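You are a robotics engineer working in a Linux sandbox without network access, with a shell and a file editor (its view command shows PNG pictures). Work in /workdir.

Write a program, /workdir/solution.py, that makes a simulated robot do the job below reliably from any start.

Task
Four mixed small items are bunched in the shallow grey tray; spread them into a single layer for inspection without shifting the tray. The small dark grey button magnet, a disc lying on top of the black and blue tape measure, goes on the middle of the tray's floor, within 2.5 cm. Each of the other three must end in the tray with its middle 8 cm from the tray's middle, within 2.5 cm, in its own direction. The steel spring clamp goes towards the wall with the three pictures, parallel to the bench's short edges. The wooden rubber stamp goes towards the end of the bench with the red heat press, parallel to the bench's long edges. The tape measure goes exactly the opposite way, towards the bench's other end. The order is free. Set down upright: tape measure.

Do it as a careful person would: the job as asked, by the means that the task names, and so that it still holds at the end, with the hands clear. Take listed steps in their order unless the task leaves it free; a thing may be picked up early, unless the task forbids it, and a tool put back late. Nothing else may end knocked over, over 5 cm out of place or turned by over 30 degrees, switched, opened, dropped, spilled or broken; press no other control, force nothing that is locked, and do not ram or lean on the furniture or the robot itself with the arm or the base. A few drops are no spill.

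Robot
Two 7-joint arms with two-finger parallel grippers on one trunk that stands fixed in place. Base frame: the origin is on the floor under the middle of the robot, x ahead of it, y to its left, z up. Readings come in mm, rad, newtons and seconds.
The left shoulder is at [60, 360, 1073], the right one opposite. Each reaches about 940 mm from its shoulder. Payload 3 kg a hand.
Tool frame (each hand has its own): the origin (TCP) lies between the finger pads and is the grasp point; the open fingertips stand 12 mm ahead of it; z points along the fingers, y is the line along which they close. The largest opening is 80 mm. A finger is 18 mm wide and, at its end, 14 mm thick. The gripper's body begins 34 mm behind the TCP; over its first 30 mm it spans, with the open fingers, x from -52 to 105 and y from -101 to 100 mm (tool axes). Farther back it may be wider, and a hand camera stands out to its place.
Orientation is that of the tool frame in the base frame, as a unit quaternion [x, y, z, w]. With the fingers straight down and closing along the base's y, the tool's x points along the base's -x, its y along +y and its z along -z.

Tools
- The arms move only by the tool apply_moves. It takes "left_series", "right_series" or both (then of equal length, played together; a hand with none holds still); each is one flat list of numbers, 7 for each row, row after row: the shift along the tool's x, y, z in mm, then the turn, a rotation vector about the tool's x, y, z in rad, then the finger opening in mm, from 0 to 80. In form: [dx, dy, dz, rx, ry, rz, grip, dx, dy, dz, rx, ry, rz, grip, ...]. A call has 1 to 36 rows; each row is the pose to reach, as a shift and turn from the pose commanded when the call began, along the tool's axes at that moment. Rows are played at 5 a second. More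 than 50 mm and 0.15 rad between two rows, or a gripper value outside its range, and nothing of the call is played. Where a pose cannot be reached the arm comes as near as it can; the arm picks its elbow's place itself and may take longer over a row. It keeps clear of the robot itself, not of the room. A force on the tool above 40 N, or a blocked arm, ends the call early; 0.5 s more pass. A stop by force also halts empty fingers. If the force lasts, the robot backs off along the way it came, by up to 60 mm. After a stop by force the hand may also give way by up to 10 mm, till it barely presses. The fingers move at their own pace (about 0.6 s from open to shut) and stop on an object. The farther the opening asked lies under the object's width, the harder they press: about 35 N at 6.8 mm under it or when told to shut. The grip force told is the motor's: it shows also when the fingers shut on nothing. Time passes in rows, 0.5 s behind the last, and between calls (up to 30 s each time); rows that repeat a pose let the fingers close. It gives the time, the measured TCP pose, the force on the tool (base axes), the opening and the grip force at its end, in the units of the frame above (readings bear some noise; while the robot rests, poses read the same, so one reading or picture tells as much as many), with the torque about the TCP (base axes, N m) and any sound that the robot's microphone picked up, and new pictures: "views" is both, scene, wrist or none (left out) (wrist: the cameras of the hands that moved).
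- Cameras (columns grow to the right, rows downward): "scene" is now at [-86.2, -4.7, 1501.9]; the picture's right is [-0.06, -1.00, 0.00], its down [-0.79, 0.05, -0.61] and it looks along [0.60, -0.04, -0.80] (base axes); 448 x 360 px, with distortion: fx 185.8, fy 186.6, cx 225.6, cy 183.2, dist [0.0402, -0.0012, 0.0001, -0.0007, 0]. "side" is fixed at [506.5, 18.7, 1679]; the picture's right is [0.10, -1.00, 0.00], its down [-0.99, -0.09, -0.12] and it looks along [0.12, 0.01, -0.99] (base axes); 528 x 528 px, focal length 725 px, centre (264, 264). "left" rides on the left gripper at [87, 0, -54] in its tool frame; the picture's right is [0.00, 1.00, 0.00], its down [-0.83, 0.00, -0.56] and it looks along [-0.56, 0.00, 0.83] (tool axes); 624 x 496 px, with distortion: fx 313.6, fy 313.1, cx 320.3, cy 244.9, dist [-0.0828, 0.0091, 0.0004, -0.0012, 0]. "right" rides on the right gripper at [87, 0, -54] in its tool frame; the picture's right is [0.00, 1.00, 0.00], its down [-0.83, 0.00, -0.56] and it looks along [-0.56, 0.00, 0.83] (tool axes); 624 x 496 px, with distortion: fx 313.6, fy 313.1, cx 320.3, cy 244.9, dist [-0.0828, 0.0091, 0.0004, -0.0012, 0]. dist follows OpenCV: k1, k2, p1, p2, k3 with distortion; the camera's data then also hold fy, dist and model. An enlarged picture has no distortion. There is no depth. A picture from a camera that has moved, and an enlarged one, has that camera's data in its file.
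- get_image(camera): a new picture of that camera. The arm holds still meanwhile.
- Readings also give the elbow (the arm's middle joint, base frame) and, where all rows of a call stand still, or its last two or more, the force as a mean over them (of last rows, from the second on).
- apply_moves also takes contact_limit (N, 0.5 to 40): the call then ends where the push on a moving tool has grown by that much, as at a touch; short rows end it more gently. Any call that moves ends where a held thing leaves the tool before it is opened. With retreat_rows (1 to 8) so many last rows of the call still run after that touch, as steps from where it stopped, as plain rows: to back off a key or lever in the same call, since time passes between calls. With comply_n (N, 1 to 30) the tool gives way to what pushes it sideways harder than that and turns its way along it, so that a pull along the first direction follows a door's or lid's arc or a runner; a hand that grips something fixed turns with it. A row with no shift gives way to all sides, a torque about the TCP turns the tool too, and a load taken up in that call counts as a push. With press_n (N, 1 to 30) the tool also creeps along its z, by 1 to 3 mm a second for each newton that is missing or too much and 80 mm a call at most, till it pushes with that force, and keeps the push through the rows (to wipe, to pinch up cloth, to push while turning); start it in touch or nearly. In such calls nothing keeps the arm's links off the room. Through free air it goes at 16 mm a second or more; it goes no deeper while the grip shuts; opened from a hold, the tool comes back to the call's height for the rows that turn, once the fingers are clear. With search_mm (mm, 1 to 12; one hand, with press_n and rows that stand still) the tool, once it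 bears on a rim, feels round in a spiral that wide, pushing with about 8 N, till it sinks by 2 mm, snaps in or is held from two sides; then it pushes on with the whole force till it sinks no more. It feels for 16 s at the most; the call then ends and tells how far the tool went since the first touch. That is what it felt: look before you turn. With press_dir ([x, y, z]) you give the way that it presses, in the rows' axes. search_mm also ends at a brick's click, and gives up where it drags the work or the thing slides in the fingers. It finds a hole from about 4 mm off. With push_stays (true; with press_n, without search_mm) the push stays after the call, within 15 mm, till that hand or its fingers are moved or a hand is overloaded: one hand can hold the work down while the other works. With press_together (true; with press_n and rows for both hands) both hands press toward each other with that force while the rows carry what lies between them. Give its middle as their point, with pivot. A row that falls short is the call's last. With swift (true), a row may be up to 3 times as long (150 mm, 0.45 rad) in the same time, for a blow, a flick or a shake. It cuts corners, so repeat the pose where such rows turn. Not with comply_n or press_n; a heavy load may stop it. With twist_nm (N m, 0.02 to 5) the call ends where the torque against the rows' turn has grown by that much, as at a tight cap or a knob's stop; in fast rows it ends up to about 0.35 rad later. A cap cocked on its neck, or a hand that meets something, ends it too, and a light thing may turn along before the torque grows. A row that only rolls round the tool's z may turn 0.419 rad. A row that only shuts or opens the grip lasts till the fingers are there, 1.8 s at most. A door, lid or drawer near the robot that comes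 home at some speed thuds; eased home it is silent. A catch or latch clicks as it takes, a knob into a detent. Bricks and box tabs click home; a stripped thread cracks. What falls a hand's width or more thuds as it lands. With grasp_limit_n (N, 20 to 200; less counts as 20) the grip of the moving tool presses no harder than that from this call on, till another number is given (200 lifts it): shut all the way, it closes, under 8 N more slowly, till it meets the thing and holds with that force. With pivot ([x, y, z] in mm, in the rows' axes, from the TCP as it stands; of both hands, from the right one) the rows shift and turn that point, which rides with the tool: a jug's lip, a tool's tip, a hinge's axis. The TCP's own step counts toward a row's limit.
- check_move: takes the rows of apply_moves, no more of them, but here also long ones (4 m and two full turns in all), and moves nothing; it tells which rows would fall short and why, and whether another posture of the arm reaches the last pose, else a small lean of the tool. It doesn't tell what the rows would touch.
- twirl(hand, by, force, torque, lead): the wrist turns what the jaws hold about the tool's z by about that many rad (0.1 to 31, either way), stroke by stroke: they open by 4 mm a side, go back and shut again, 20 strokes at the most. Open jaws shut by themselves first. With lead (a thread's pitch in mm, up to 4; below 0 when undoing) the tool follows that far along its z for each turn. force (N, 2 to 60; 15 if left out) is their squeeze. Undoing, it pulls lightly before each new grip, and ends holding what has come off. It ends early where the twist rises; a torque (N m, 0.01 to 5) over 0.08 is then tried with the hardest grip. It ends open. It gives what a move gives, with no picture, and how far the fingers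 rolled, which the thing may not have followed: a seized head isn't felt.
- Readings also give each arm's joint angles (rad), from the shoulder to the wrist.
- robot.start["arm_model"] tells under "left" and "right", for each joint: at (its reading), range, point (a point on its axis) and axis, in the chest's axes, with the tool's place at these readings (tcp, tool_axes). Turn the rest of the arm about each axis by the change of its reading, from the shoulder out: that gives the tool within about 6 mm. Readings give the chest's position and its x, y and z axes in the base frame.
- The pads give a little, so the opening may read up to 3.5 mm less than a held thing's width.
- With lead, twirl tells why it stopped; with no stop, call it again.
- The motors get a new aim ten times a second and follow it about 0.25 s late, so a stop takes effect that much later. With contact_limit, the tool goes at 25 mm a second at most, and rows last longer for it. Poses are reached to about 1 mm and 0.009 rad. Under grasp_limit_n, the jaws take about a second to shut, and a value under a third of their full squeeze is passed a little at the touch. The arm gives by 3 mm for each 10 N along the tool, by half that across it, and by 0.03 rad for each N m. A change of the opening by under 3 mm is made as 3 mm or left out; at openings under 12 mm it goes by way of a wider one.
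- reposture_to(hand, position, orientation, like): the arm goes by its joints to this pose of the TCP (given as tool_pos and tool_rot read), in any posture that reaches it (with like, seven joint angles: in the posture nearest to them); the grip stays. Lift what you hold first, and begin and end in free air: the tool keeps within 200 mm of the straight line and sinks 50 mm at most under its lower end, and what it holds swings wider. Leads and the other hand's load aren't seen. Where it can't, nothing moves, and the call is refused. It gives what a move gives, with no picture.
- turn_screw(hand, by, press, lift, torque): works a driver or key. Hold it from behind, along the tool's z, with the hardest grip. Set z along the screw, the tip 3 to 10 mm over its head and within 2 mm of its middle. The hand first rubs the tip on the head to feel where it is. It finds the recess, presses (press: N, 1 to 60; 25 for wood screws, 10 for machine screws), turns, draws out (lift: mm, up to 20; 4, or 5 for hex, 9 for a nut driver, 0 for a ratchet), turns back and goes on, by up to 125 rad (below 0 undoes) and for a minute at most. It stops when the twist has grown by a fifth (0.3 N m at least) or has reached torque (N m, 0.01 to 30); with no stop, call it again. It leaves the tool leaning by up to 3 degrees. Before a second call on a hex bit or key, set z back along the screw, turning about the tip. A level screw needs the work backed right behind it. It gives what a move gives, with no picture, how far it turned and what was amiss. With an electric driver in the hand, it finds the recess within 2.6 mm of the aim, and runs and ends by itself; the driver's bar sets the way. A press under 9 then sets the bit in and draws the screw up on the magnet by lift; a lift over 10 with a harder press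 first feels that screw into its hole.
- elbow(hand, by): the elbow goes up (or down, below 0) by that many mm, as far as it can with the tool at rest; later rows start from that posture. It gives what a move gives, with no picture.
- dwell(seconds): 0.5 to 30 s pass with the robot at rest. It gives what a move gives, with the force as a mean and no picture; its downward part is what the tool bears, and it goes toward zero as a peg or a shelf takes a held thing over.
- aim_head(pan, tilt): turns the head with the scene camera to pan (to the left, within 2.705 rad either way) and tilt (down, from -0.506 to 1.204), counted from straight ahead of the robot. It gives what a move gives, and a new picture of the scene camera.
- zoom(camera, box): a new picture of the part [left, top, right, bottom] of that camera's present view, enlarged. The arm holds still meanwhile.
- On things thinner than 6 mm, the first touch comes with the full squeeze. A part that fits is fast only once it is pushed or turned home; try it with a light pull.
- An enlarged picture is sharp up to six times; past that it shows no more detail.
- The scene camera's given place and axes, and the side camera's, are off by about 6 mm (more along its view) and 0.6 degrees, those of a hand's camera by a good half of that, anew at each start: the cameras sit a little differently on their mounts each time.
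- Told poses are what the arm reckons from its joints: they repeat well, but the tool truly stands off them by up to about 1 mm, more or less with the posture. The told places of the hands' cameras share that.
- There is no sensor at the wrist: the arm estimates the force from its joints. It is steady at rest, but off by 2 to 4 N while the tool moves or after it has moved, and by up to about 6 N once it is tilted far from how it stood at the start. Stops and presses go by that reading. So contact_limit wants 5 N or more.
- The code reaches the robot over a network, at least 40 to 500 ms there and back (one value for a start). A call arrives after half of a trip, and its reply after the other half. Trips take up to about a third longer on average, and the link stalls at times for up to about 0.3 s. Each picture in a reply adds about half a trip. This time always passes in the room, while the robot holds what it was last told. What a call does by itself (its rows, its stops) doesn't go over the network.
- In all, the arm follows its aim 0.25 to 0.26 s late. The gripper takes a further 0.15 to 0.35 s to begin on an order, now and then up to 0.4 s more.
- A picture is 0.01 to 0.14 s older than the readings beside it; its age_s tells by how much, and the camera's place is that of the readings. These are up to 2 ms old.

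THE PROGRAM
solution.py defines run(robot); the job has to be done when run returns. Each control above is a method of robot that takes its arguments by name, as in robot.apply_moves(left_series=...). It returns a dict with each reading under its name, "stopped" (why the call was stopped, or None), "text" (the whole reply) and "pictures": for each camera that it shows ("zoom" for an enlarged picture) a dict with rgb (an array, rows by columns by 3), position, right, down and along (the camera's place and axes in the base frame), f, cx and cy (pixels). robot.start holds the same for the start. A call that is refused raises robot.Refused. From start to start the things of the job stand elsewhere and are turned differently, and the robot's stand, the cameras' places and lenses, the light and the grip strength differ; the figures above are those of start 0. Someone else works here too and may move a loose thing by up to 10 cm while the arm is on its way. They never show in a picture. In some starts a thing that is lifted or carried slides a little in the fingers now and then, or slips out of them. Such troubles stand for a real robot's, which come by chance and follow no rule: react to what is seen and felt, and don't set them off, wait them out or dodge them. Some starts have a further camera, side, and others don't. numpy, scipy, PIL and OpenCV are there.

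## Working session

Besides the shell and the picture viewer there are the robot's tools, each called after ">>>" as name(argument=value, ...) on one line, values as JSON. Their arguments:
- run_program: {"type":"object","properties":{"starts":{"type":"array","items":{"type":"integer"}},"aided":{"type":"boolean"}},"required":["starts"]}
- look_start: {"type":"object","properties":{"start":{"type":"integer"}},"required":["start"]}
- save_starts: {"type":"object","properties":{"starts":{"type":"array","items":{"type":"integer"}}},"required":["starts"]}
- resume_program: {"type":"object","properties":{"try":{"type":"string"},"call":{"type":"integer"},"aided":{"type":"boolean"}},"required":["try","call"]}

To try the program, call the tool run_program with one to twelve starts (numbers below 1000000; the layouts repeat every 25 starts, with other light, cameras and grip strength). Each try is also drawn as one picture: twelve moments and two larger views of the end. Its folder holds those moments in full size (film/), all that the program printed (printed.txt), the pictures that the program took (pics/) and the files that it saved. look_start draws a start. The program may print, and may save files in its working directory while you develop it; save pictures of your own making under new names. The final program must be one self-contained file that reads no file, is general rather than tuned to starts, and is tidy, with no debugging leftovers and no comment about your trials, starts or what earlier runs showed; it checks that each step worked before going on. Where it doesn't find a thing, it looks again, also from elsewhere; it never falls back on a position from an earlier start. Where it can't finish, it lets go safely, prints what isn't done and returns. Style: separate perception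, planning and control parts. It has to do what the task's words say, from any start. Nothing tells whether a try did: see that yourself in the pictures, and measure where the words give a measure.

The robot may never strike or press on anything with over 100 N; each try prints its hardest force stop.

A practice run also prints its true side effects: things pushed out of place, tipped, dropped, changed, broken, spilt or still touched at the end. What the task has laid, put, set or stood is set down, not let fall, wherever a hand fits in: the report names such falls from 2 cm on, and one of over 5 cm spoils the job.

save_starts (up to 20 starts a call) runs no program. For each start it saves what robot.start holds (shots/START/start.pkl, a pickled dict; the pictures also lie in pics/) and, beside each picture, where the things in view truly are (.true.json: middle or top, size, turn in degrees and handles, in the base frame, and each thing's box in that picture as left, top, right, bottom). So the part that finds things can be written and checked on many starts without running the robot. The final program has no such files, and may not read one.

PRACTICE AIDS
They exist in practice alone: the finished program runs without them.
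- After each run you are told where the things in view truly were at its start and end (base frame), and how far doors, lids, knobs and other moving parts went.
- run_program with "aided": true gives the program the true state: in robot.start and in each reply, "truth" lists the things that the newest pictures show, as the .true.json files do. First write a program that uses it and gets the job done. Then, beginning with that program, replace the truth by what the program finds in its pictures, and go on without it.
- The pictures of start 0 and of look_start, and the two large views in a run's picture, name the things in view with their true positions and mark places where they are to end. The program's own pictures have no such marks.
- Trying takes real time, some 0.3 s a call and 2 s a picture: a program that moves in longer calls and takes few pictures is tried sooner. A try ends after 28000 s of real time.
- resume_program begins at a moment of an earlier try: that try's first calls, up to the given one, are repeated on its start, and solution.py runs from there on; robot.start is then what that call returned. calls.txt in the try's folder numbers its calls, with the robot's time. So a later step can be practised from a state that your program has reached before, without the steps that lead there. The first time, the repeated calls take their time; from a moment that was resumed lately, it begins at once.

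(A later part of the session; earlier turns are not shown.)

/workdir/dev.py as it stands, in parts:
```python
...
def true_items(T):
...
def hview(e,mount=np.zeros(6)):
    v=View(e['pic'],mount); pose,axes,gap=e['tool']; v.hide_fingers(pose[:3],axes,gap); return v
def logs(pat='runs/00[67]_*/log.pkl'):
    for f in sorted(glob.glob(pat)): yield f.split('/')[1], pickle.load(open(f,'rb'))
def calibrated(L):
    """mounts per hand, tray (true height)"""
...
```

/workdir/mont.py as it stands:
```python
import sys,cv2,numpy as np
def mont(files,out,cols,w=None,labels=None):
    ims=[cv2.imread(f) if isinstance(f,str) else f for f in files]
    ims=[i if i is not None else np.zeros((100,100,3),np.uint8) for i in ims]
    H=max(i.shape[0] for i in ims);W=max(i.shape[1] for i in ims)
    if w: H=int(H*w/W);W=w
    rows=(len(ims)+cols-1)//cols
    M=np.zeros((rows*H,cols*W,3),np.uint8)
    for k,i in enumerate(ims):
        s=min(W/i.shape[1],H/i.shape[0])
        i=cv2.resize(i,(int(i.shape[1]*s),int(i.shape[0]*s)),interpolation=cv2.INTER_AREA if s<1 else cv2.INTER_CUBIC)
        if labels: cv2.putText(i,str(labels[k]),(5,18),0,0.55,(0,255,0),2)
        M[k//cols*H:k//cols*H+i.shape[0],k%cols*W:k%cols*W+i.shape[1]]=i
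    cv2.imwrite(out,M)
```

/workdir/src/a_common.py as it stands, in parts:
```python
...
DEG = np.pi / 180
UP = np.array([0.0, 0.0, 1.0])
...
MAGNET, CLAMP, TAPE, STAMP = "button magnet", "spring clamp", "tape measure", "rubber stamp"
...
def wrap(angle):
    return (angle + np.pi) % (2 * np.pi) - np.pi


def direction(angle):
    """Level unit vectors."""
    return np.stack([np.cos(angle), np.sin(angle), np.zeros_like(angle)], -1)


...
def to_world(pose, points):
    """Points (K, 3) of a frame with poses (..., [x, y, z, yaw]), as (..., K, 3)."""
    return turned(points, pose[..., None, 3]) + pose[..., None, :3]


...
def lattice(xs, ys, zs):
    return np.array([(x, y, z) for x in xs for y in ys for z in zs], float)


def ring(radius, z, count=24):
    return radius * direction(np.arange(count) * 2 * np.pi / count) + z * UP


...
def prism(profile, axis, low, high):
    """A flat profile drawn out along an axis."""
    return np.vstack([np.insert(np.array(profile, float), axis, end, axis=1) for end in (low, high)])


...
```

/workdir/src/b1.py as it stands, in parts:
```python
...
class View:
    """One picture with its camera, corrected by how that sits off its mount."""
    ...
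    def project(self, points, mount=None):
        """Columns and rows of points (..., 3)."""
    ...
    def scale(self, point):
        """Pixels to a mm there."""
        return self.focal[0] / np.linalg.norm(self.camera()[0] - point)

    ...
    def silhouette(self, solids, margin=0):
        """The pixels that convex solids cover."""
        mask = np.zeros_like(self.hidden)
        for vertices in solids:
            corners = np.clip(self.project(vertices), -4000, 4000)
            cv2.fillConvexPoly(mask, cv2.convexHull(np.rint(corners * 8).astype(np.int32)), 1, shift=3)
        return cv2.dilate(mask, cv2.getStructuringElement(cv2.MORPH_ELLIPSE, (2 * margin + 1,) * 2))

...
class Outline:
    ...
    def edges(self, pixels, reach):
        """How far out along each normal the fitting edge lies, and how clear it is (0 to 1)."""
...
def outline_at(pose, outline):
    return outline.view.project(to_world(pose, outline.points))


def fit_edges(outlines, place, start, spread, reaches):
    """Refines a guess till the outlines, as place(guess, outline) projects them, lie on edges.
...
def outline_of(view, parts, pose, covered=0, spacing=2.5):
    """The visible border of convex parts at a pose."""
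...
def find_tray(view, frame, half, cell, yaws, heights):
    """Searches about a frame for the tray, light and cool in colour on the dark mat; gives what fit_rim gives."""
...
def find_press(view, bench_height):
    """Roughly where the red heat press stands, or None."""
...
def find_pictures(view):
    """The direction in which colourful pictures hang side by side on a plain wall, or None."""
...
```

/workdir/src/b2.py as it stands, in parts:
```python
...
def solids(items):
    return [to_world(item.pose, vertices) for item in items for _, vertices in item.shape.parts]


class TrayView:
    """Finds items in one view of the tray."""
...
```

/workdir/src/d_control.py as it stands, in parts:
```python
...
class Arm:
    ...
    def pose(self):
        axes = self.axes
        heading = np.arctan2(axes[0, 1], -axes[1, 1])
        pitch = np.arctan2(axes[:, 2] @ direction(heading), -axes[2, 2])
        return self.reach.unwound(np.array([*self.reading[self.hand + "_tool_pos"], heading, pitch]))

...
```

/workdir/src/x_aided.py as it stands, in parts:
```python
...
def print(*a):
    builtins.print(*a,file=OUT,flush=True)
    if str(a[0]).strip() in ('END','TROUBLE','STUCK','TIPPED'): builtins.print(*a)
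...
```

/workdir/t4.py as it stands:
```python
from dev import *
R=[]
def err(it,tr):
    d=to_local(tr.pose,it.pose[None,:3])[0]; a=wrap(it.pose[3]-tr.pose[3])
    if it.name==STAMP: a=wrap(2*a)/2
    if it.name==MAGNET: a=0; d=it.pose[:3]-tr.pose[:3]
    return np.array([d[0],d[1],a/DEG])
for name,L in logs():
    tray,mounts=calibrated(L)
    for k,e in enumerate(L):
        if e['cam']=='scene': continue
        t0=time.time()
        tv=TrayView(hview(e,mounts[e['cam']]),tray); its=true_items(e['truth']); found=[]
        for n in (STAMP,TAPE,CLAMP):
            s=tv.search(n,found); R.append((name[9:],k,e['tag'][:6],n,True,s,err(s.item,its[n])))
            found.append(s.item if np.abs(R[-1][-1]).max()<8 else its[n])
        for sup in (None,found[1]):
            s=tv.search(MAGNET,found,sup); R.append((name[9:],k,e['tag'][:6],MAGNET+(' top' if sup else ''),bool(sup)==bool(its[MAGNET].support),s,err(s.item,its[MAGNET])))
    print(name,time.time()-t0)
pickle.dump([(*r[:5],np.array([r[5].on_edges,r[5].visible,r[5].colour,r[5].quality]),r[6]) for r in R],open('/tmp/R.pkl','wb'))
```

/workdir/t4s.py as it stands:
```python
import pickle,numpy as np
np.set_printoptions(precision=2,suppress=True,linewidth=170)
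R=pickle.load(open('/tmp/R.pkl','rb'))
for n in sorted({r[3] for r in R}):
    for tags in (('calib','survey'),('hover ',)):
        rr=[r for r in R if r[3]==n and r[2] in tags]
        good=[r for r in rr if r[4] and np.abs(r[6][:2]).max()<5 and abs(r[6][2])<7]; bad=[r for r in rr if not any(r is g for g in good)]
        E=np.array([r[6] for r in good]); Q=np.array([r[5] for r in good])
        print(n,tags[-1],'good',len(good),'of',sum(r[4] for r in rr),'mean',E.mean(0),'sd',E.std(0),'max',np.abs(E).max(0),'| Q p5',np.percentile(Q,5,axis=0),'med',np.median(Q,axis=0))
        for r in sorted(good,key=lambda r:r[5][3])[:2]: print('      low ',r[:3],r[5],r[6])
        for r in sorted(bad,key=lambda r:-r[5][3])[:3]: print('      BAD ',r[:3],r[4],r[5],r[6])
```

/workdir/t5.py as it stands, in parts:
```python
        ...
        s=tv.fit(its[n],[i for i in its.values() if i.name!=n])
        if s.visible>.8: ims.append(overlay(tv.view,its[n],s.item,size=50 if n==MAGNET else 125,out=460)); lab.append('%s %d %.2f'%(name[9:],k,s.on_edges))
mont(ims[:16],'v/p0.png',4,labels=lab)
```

```bash
cd /workdir && cat > t1b.py <<'E'
from dev import *
import json
fr=np.array([700,0,USUAL_BENCH_HEIGHT,0.])
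def err(p): d=p-T; d[3]=wrap(2*d[3])/2/DEG; return d
for k in range(0,26):
    st=pickle.load(open(f'shots/{k}/start.pkl','rb')); v=View(st['pictures']['scene'])
    t=[t for t in json.load(open(glob.glob(f'shots/{k}/pics/*side*.true.json')[0]))['things'] if 'top' in t and t['name'].startswith('tray')][0]; T=np.array([*t['top'],t['yaw']*DEG])
    p,s=find_tray(v,fr,(350,500),6,np.arange(0,180,4)*DEG,np.arange(-100,151,50))
    v.hidden=v.silhouette([to_world(T,TRAY)],3)
    p2,s2=find_tray(v,fr,(350,500),6,np.arange(0,180,4)*DEG,np.arange(-100,151,50))
    print(k,err(p),'%.2f'%s,'without: %.2f'%s2,p2,find_press(v,764),find_pictures(v))
E
python3 t1b.py; python3 t4.py | tail -1; python3 t4s.py
```

```text
0 [15.32 11.26 -6.63 -0.37] 1.00 without: 0.56 [ 988.61 -395.42  769.49    2.4 ] [1973.61  100.85 1014.  ] None
1 [-19.78  18.18  22.11  -0.26] 0.96 without: 0.56 [1030.06  -75.36  800.78    2.34] [1910.9   125.13 1014.  ] [ 0.84 -0.47 -0.01]
2 [-22.68  -4.06  30.66  -0.47] 1.00 without: 0.61 [1058.78 -496.37  667.49    0.8 ] [1731.58  112.63 1014.  ] None
3 [-24.94  -7.02  20.8    0.12] 0.97 without: 0.44 [1051.   -317.1   712.45    0.76] [1984.64  193.21 1014.  ] None
4 [-17.91  -1.8   23.79   0.08] 0.89 without: 0.37 [1027.23 -182.11  847.9     2.28] [1817.12  156.28 1014.  ] None
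5 [-11.76   9.47  11.05   0.45] 1.00 without: 0.39 [1049.76 -210.92  842.66    2.2 ] [1987.7    69.78 1014.  ] [ 0.93 -0.33 -0.03]
6 [-37.7    0.89  13.73  -0.18] 0.95 without: 0.46 [1014.66 -418.47  718.42    2.41] [1799.91   71.46 1014.  ] [ 0.94 -0.33 -0.02]
7 [-11.82 -13.04  12.36  -0.43] 1.00 without: 0.48 [1022.13  439.49  765.14    1.8 ] [1628.05  122.19 1014.  ] None
8 [-5.7   9.7   9.26  0.17] 1.00 without: 0.53 [1026.55 -412.34  715.25    0.83] [1911.27  123.92 1014.  ] None
9 [ -9.04 -11.71  -1.34  -0.5 ] 1.00 without: 0.50 [ 999.22 -438.98  718.35    0.84] [1895.98   17.23 1014.  ] [ 0.93 -0.35 -0.05]
10 [-12.8   -3.57  13.53  -0.85] 1.00 without: 0.47 [ 898.72 -209.2   904.57    0.54] [1896.36   89.45 1014.  ] [ 0.81 -0.52  0.01]
11 [-22.49  -1.37   6.5   -0.75] 1.00 without: 0.71 [ 868.24 -224.2   747.36    2.37] [1827.66  165.92 1014.  ] [ 0.89 -0.4  -0.01]
12 [ 5.61  2.4   3.64 -0.36] 0.98 without: 0.55 [1022.58 -471.93  721.35    2.4 ] [1589.06  116.54 1014.  ] None
13 [-5.5   6.41 -7.17  1.31] 1.00 without: 0.60 [1040.34  254.1   793.46    1.74] [1775.22  130.17 1014.  ] [ 0.94 -0.32  0.01]
14 [-12.04   3.3   22.61  -0.15] 1.00 without: 0.49 [1045.88 -258.49  864.12    2.42] [2014.11   14.81 1014.  ] None
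15 [-37.8    6.45  18.32   0.72] 0.90 without: 0.69 [ 962.44 -349.98  647.47    0.86] [1721.19  115.92 1014.  ] [ 0.82 -0.52  0.  ]
16 [-10.92  -4.43  14.53  -0.66] 1.00 without: 0.52 [1068.87 -381.15  670.78    0.84] [1919.54  103.66 1014.  ] None
17 [-9.58 -0.1  25.09 -0.46] 1.00 without: 0.28 [ 799.99 -200.9   904.14    1.49] [2095.11  134.2  1014.  ] None
18 [ 2.8  18.38  2.38  0.29] 1.00 without: 0.73 [1018.73 -346.29  770.6     2.38] [1902.05  171.44 1014.  ] [ 0.95 -0.29  0.01]
19 [-15.6   -2.66  31.36  -0.99] 0.98 without: 0.36 [1038.15 -412.27  650.38    0.82] [1995.77   17.99 1014.  ] None
20 [-27.19  -0.64  20.32   1.09] 0.96 without: 0.43 [1004.32 -186.7   849.63    2.14] [1696.26  170.86 1014.  ] None
21 [-22.    19.11  14.08   0.58] 1.00 without: 0.54 [1023.34 -411.41  768.66    2.43] [1908.77   96.65 1014.  ] [ 0.89 -0.4  -0.01]
22 [19.59 -3.42 -2.99 -0.67] 0.95 without: 0.63 [ 938.74 -415.04  764.42    2.45] [1835.08  106.49 1014.  ] [ 0.88 -0.42  0.01]
23 [-28.73 -18.88  23.05  -0.33] 0.98 without: 0.41 [ 890.95 -224.54  910.74    0.76] [1976.6    55.34 1014.  ] None
24 [-26.85  -9.84  24.08  -1.16] 1.00 without: 0.81 [1047.89 -430.06  711.64    2.46] [1826.77   74.57 1014.  ] [ 0.83 -0.49 -0.01]
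25 [-0.25  6.38 15.4  -0.12] 1.00 without: 0.35 [1049.3  -190.26  844.84    2.18] [1927.6   123.96 1014.  ] [ 0.82 -0.51  0.02]
007_start7 0.41288304328918457
button magnet survey good 72 of 72 mean [ 0.3  -0.19  0.  ] sd [0.86 0.66 0.  ] max [1.77 1.35 0.  ] | Q p5 [1.  1.  1.3 1. ] med [1.   1.   1.54 1.  ]
      low  ('100', 5, 'survey') [1.   1.   1.49 1.  ] [-0.15 -0.68  0.  ]
      low  ('100', 7, 'survey') [1.   1.   1.71 1.  ] [-0.08 -0.64  0.  ]
      BAD  ('104', 2, 'calib') False [0.4  0.58 0.72 0.25] [103.35  75.53   0.  ]
      BAD  ('113', 3, 'calib') False [0.52 0.58 0.52 0.24] [105.47  80.17   0.  ]
      BAD  ('120', 3, 'calib') False [0.42 0.62 0.61 0.23] [99.41 68.42  0.  ]
button magnet hover  good 47 of 58 mean [ 0.54 -0.17  0.  ] sd [0.99 0.7  0.  ] max [2.2  1.64 0.  ] | Q p5 [1.   0.63 0.82 0.79] med [1.   1.   1.42 1.  ]
      low  ('105', 12, 'hover ') [1.   0.57 0.6  0.52] [ 1.65 -1.59  0.  ]
      low  ('102', 8, 'hover ') [1.   0.61 0.65 0.59] [ 1.31 -0.6   0.  ]
      BAD  ('103', 4, 'hover ') False [0.29 0.7  0.88 0.26] [-25.69 -31.77   0.  ]
      BAD  ('103', 6, 'hover ') True [0.37 0.64 0.68 0.24] [-169.5   -65.44    0.  ]
      BAD  ('120', 11, 'hover ') True [0.41 0.56 0.62 0.22] [ 35.34 202.59   0.  ]
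button magnet top survey good 33 of 33 mean [0.2  0.19 0.  ] sd [0.84 0.74 0.  ] max [1.56 1.39 0.  ] | Q p5 [0.94 1.   1.58 0.94] med [0.98 1.   1.75 0.98]
      low  ('100', 3, 'calib') [0.93 1.   1.76 0.93] [0.57 1.25 0.  ]
      low  ('113', 1, 'calib') [0.94 1.   1.62 0.94] [0.9  1.25 0.  ]
      BAD  ('108', 5, 'survey') False [0.34 1.   0.9  0.31] [-182.24   -7.31    0.  ]
      BAD  ('100', 15, 'survey') False [0.32 1.   0.79 0.25] [-53.2 -47.4   0. ]
      BAD  ('102', 9, 'survey') False [0.34 1.   0.7  0.24] [12.16 40.25  0.  ]
button magnet top hover  good 11 of 11 mean [0.62 0.45 0.  ] sd [1.03 0.85 0.  ] max [2.24 1.79 0.  ] | Q p5 [0.59 1.   0.94 0.55] med [0.62 1.   1.17 0.62]
      low  ('120', 4, 'hover ') [0.6  1.   0.86 0.51] [-0.46  0.43  0.  ]
      low  ('113', 4, 'hover ') [0.58 1.   1.32 0.58] [1.84 1.69 0.  ]
      BAD  ('104', 10, 'hover ') False [0.48 1.   1.03 0.48] [-172.13  -99.14    0.  ]
      BAD  ('120', 13, 'hover ') False [0.47 1.   1.02 0.47] [ 74.25 146.05   0.  ]
      BAD  ('100', 10, 'hover ') False [0.45 1.   1.1  0.45] [-182.73  -93.56    0.  ]
rubber stamp survey good 105 of 105 mean [-0.54  0.16  1.95] sd [0.8  0.97 1.72] max [3.01 1.99 3.88] | Q p5 [0.75 1.   1.07 0.75] med [0.84 1.   1.13 0.84]
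      low  ('106', 2, 'calib') [0.71 1.   1.13 0.71] [0.32 0.62 3.18]
      low  ('113', 11, 'survey') [0.72 1.   1.05 0.72] [-1.44 -1.12 -2.54]
rubber stamp hover  good 57 of 69 mean [-0.21 -0.01  0.22] sd [1.27 1.14 2.23] max [4.79 3.23 6.54] | Q p5 [0.55 0.33 0.32 0.12] med [0.68 1.   1.01 0.68]
      low  ('104', 8, 'hover ') [0.65 0.29 0.15 0.06] [ 0.53  0.43 -0.39]
      low  ('106', 8, 'hover ') [0.68 0.29 0.18 0.07] [1.04 1.17 3.12]
      BAD  ('102', 10, 'hover ') True [0.67 0.69 0.68 0.45] [ 0.6   1.03 -7.24]
      BAD  ('100', 8, 'hover ') True [0.18 0.95 0.35 0.06] [198.98 -30.83  20.52]
      BAD  ('120', 15, 'hover ') True [0.16 0.74 0.36 0.06] [-24.17  28.93 -74.31]
spring clamp survey good 105 of 105 mean [ 0.14 -0.02 -0.  ] sd [0.89 0.86 0.4 ] max [2.37 1.65 1.17] | Q p5 [0.81 1.   0.94 0.76] med [0.89 1.   1.16 0.89]
      low  ('101', 5, 'survey') [0.82 1.   0.79 0.65] [ 1.2  -0.37 -0.07]
      low  ('101', 7, 'survey') [0.83 1.   0.83 0.69] [ 1.24 -0.13  0.  ]
spring clamp hover  good 59 of 69 mean [-0.22  0.11 -0.31] sd [1.41 1.02 0.69] max [3.68 2.24 2.23] | Q p5 [0.6  0.88 0.8  0.54] med [0.75 1.   1.1  0.72]
      low  ('100', 14, 'hover ') [0.71 0.67 0.56 0.39] [-0.09  0.09 -1.19]
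      low  ('120', 4, 'hover ') [0.55 1.   0.91 0.51] [-3.68 -0.21 -1.6 ]
      BAD  ('103', 8, 'hover ') True [0.65 1.   0.92 0.59] [-5.19  0.08  0.14]
      BAD  ('101', 14, 'hover ') True [0.37 1.   0.84 0.31] [1.92 2.46 8.12]
      BAD  ('120', 15, 'hover ') True [0.36 0.93 0.64 0.23] [-41.97   4.13 167.55]
tape measure survey good 105 of 105 mean [-0.22  0.24  0.09] sd [0.99 1.   0.84] max [3.5  2.38 2.21] | Q p5 [0.47 1.   0.81 0.42] med [0.69 1.   0.92 0.61]
      low  ('108', 7, 'survey') [0.39 1.   0.84 0.33] [-0.61  0.95  0.09]
      low  ('108', 9, 'survey') [0.42 1.   0.86 0.36] [ 1.39  0.94 -1.6 ]
tape measure hover  good 48 of 69 mean [-1.12  0.    0.08] sd [1.8  1.36 0.76] max [3.96 3.35 2.63] | Q p5 [0.52 0.75 0.82 0.44] med [0.82 1.   1.02 0.81]
      low  ('103', 8, 'hover ') [0.48 1.   0.84 0.41] [-0.08 -3.09 -2.63]
      low  ('102', 8, 'hover ') [0.52 0.73 0.8  0.41] [ 0.37 -3.35  0.73]
      BAD  ('120', 13, 'hover ') True [0.7  1.   0.88 0.62] [-6.07 -2.22  0.26]
      BAD  ('100', 10, 'hover ') True [0.42 1.   0.78 0.33] [   3.29  -30.32 -179.72]
      BAD  ('113', 12, 'hover ') True [0.56 0.58 0.64 0.31] [ 16.22 -20.02  74.71]
```

```bash
cd /workdir && ls src && cat > t6.py <<'E'
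from dev import *
ims=[];lab=[]
want={'108':(7,9,1,2),'105':(7,9),'103':(9,7,8),'100':(1,9,15)}
for name,L in logs():
    if name[9:] not in want: continue
    tray,mounts=calibrated(L)
    for k in want[name[9:]]:
        e=L[k]; tv=TrayView(hview(e,mounts[e['cam']]),tray); its=true_items(e['truth']); v=tv.view
        s=tv.fit(its[TAPE],[i for i in its.values() if i.name!=TAPE]); it=s.item
        size,out=115,460
        c=v.project(it.pose[:3]+UP*33); kk=out/(size*v.scale(it.pose[:3]+UP*33)); M=np.array([[kk,0,out/2-kk*c[0]],[0,kk,out/2-kk*c[1]]])
        im=cv2.warpAffine(v.picture['rgb'][...,::-1].copy(),M,(out,out),flags=cv2.INTER_CUBIC)
        o=outline_of(v,it.shape.parts,it.pose); px=outline_at(it.pose,o); off,cl=o.edges(px,2.5)
        for p,n,d,q,col in zip(px,o.normals,off,cl,o.colours):
            ok=q>.5 and abs(d)<1.5
            cv2.circle(im,tuple(np.int32(np.rint(p@M[:,:2].T+M[:,2]))),2,(0,255,0) if ok else (0,255,255) if col=='blue' else (0,0,255),-1)
        ims.append(im); lab.append('%s %d %.2f'%(name[9:],k,s.on_edges))
mont(ims,'v/p0.png',4,labels=lab)
E
python3 t6.py
```

```text
a_common.py
b1.py
b2.py
c_planning.py
d_control.py
x_aided.py
```

View /workdir/v/p0.png

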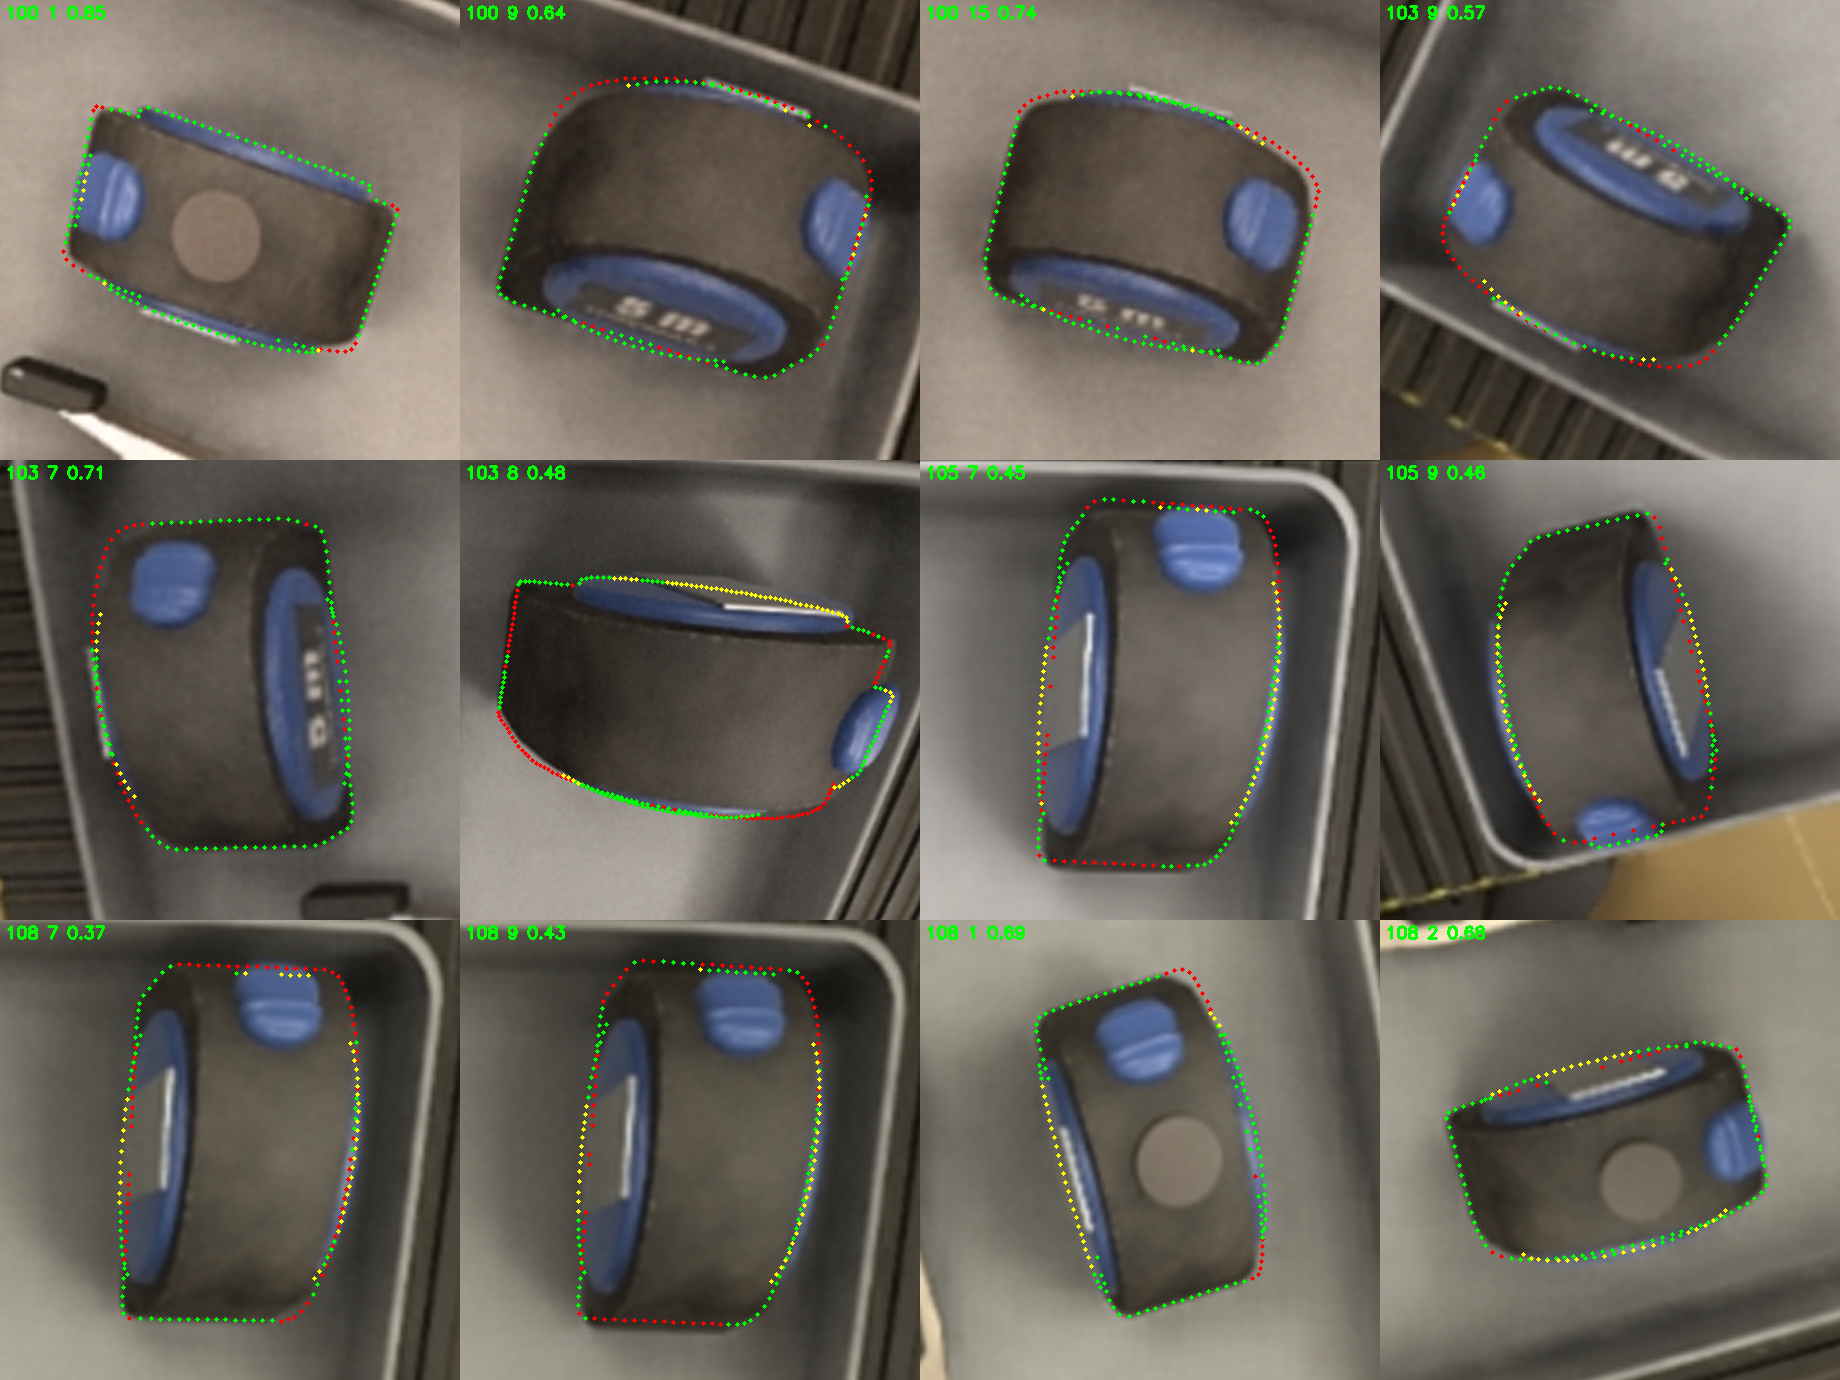

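```bash
cd /workdir && cat > t7.py <<'E'
from dev import *
data=[]
for name,L in logs():
    tray,mounts=calibrated(L)
    for k,e in enumerate(L):
        if e['cam']=='scene' or (k+len(name))%3: continue
        tv=TrayView(hview(e,mounts[e['cam']]),tray); its=true_items(e['truth'])
        oth=[i for i in its.values() if i.name!=TAPE]
        s=tv.fit(its[TAPE],oth)
        if s.visible>.8 and np.linalg.norm(s.item.pose[:2]-its[TAPE].pose[:2])<4: data.append([tv.view,s.item.pose,tv.view.silhouette(solids([o for o in oth if not o.support]),1)])
print(len(data))
P=dict(a=35,b=33,zc=32,x0=0,bev=2,yb=13.5,w=16,xl=35,xr=35,pr=26.5,px=-1,pz=31.5,pw=19,pb=2,bx=0,bz=0,bw=8,cx=0,cw=12,cy=20.5,ch=45)
def parts(p):
    arc=direction(np.linspace(0,np.pi,13))[:,:2]
    def prof(i): return np.vstack([arc*[p['a']-i,p['b']-i]+[p['x0'],p['zc']],[(-p['xl']+i,4),(-p['xl']+4,i),(p['xr']-4,i),(p['xr']-i,4)]])
    body=np.vstack([prism(prof(0),1,-p['yb'],p['yb']),prism(prof(p['bev']),1,-p['w'],p['w'])])
    c=[p['px'],p['pz']]
    plate=np.vstack([prism(ring(p['pr'],0)[:,:2]+c,1,-17,17),prism(ring(p['pr']-p['pb'],0)[:,:2]+c,1,-p['pw'],p['pw'])])
    btn=prism(np.array([(12,62),(17,66.5),(29,56),(28,51)])+[p['bx'],p['bz']],1,-p['bw'],p['bw'])
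    clip=lattice((p['cx']-p['cw'],p['cx']+p['cw']),(18,p['cy']),(12,p['ch']))
    return [('black',body),('blue',plate),('blue',btn),('steel',clip)]
def score(p,upd=False):
    pa=parts(p); S=[]
    for d in data:
        v,pose,cov=d; o=outline_of(v,pa,pose,cov,spacing=3.5)
        q,sh=fit_edges([o],outline_at,pose,(6,6,1e-3,.2),(2.5,))
        off,cl=o.edges(outline_at(q,o),2.5); S.append(np.mean(cl*np.exp(-(off/1.3)**2)))
        if upd: d[1]=q
    return np.mean(S)
best=score(P,True); print(best)
for step in (1,1,.5):
    for k in P:
        if k in('w',): continue
        for sg in (1,-1):
            ok=False
            while True:
                Q=dict(P); Q[k]+=sg*step*(3 if k in('ch',) else 1); s=score(Q)
                if s>best+5e-4: best,P,ok=s,Q,True
                else: break
            if ok: break
    best=score(P,True); print(best,P,flush=True)
E
timeout 560 python3 t7.py
```

```text
53
0.6274829626552255
0.6902150309859009 {'a': 35, 'b': 33, 'zc': 32, 'x0': 0, 'bev': 2, 'yb': 14.5, 'w': 16, 'xl': 35, 'xr': 35, 'pr': 28.5, 'px': -1, 'pz': 32.5, 'pw': 19, 'pb': 2, 'bx': 1, 'bz': 0, 'bw': 7, 'cx': -1, 'cw': 11, 'cy': 21.5, 'ch': 45}
0.6946572900670306 {'a': 35, 'b': 33, 'zc': 32, 'x0': 0, 'bev': 2, 'yb': 13.5, 'w': 16, 'xl': 35, 'xr': 35, 'pr': 28.5, 'px': -1, 'pz': 32.5, 'pw': 19, 'pb': 2, 'bx': 1, 'bz': 0, 'bw': 6, 'cx': -1, 'cw': 9, 'cy': 21.5, 'ch': 45}
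0.6961435048466436 {'a': 35, 'b': 33, 'zc': 32, 'x0': 0, 'bev': 2, 'yb': 13.5, 'w': 16, 'xl': 35.5, 'xr': 35, 'pr': 28.5, 'px': -1, 'pz': 32.5, 'pw': 19, 'pb': 2, 'bx': 1, 'bz': 0, 'bw': 6, 'cx': -1, 'cw': 9, 'cy': 21.5, 'ch': 45}
```

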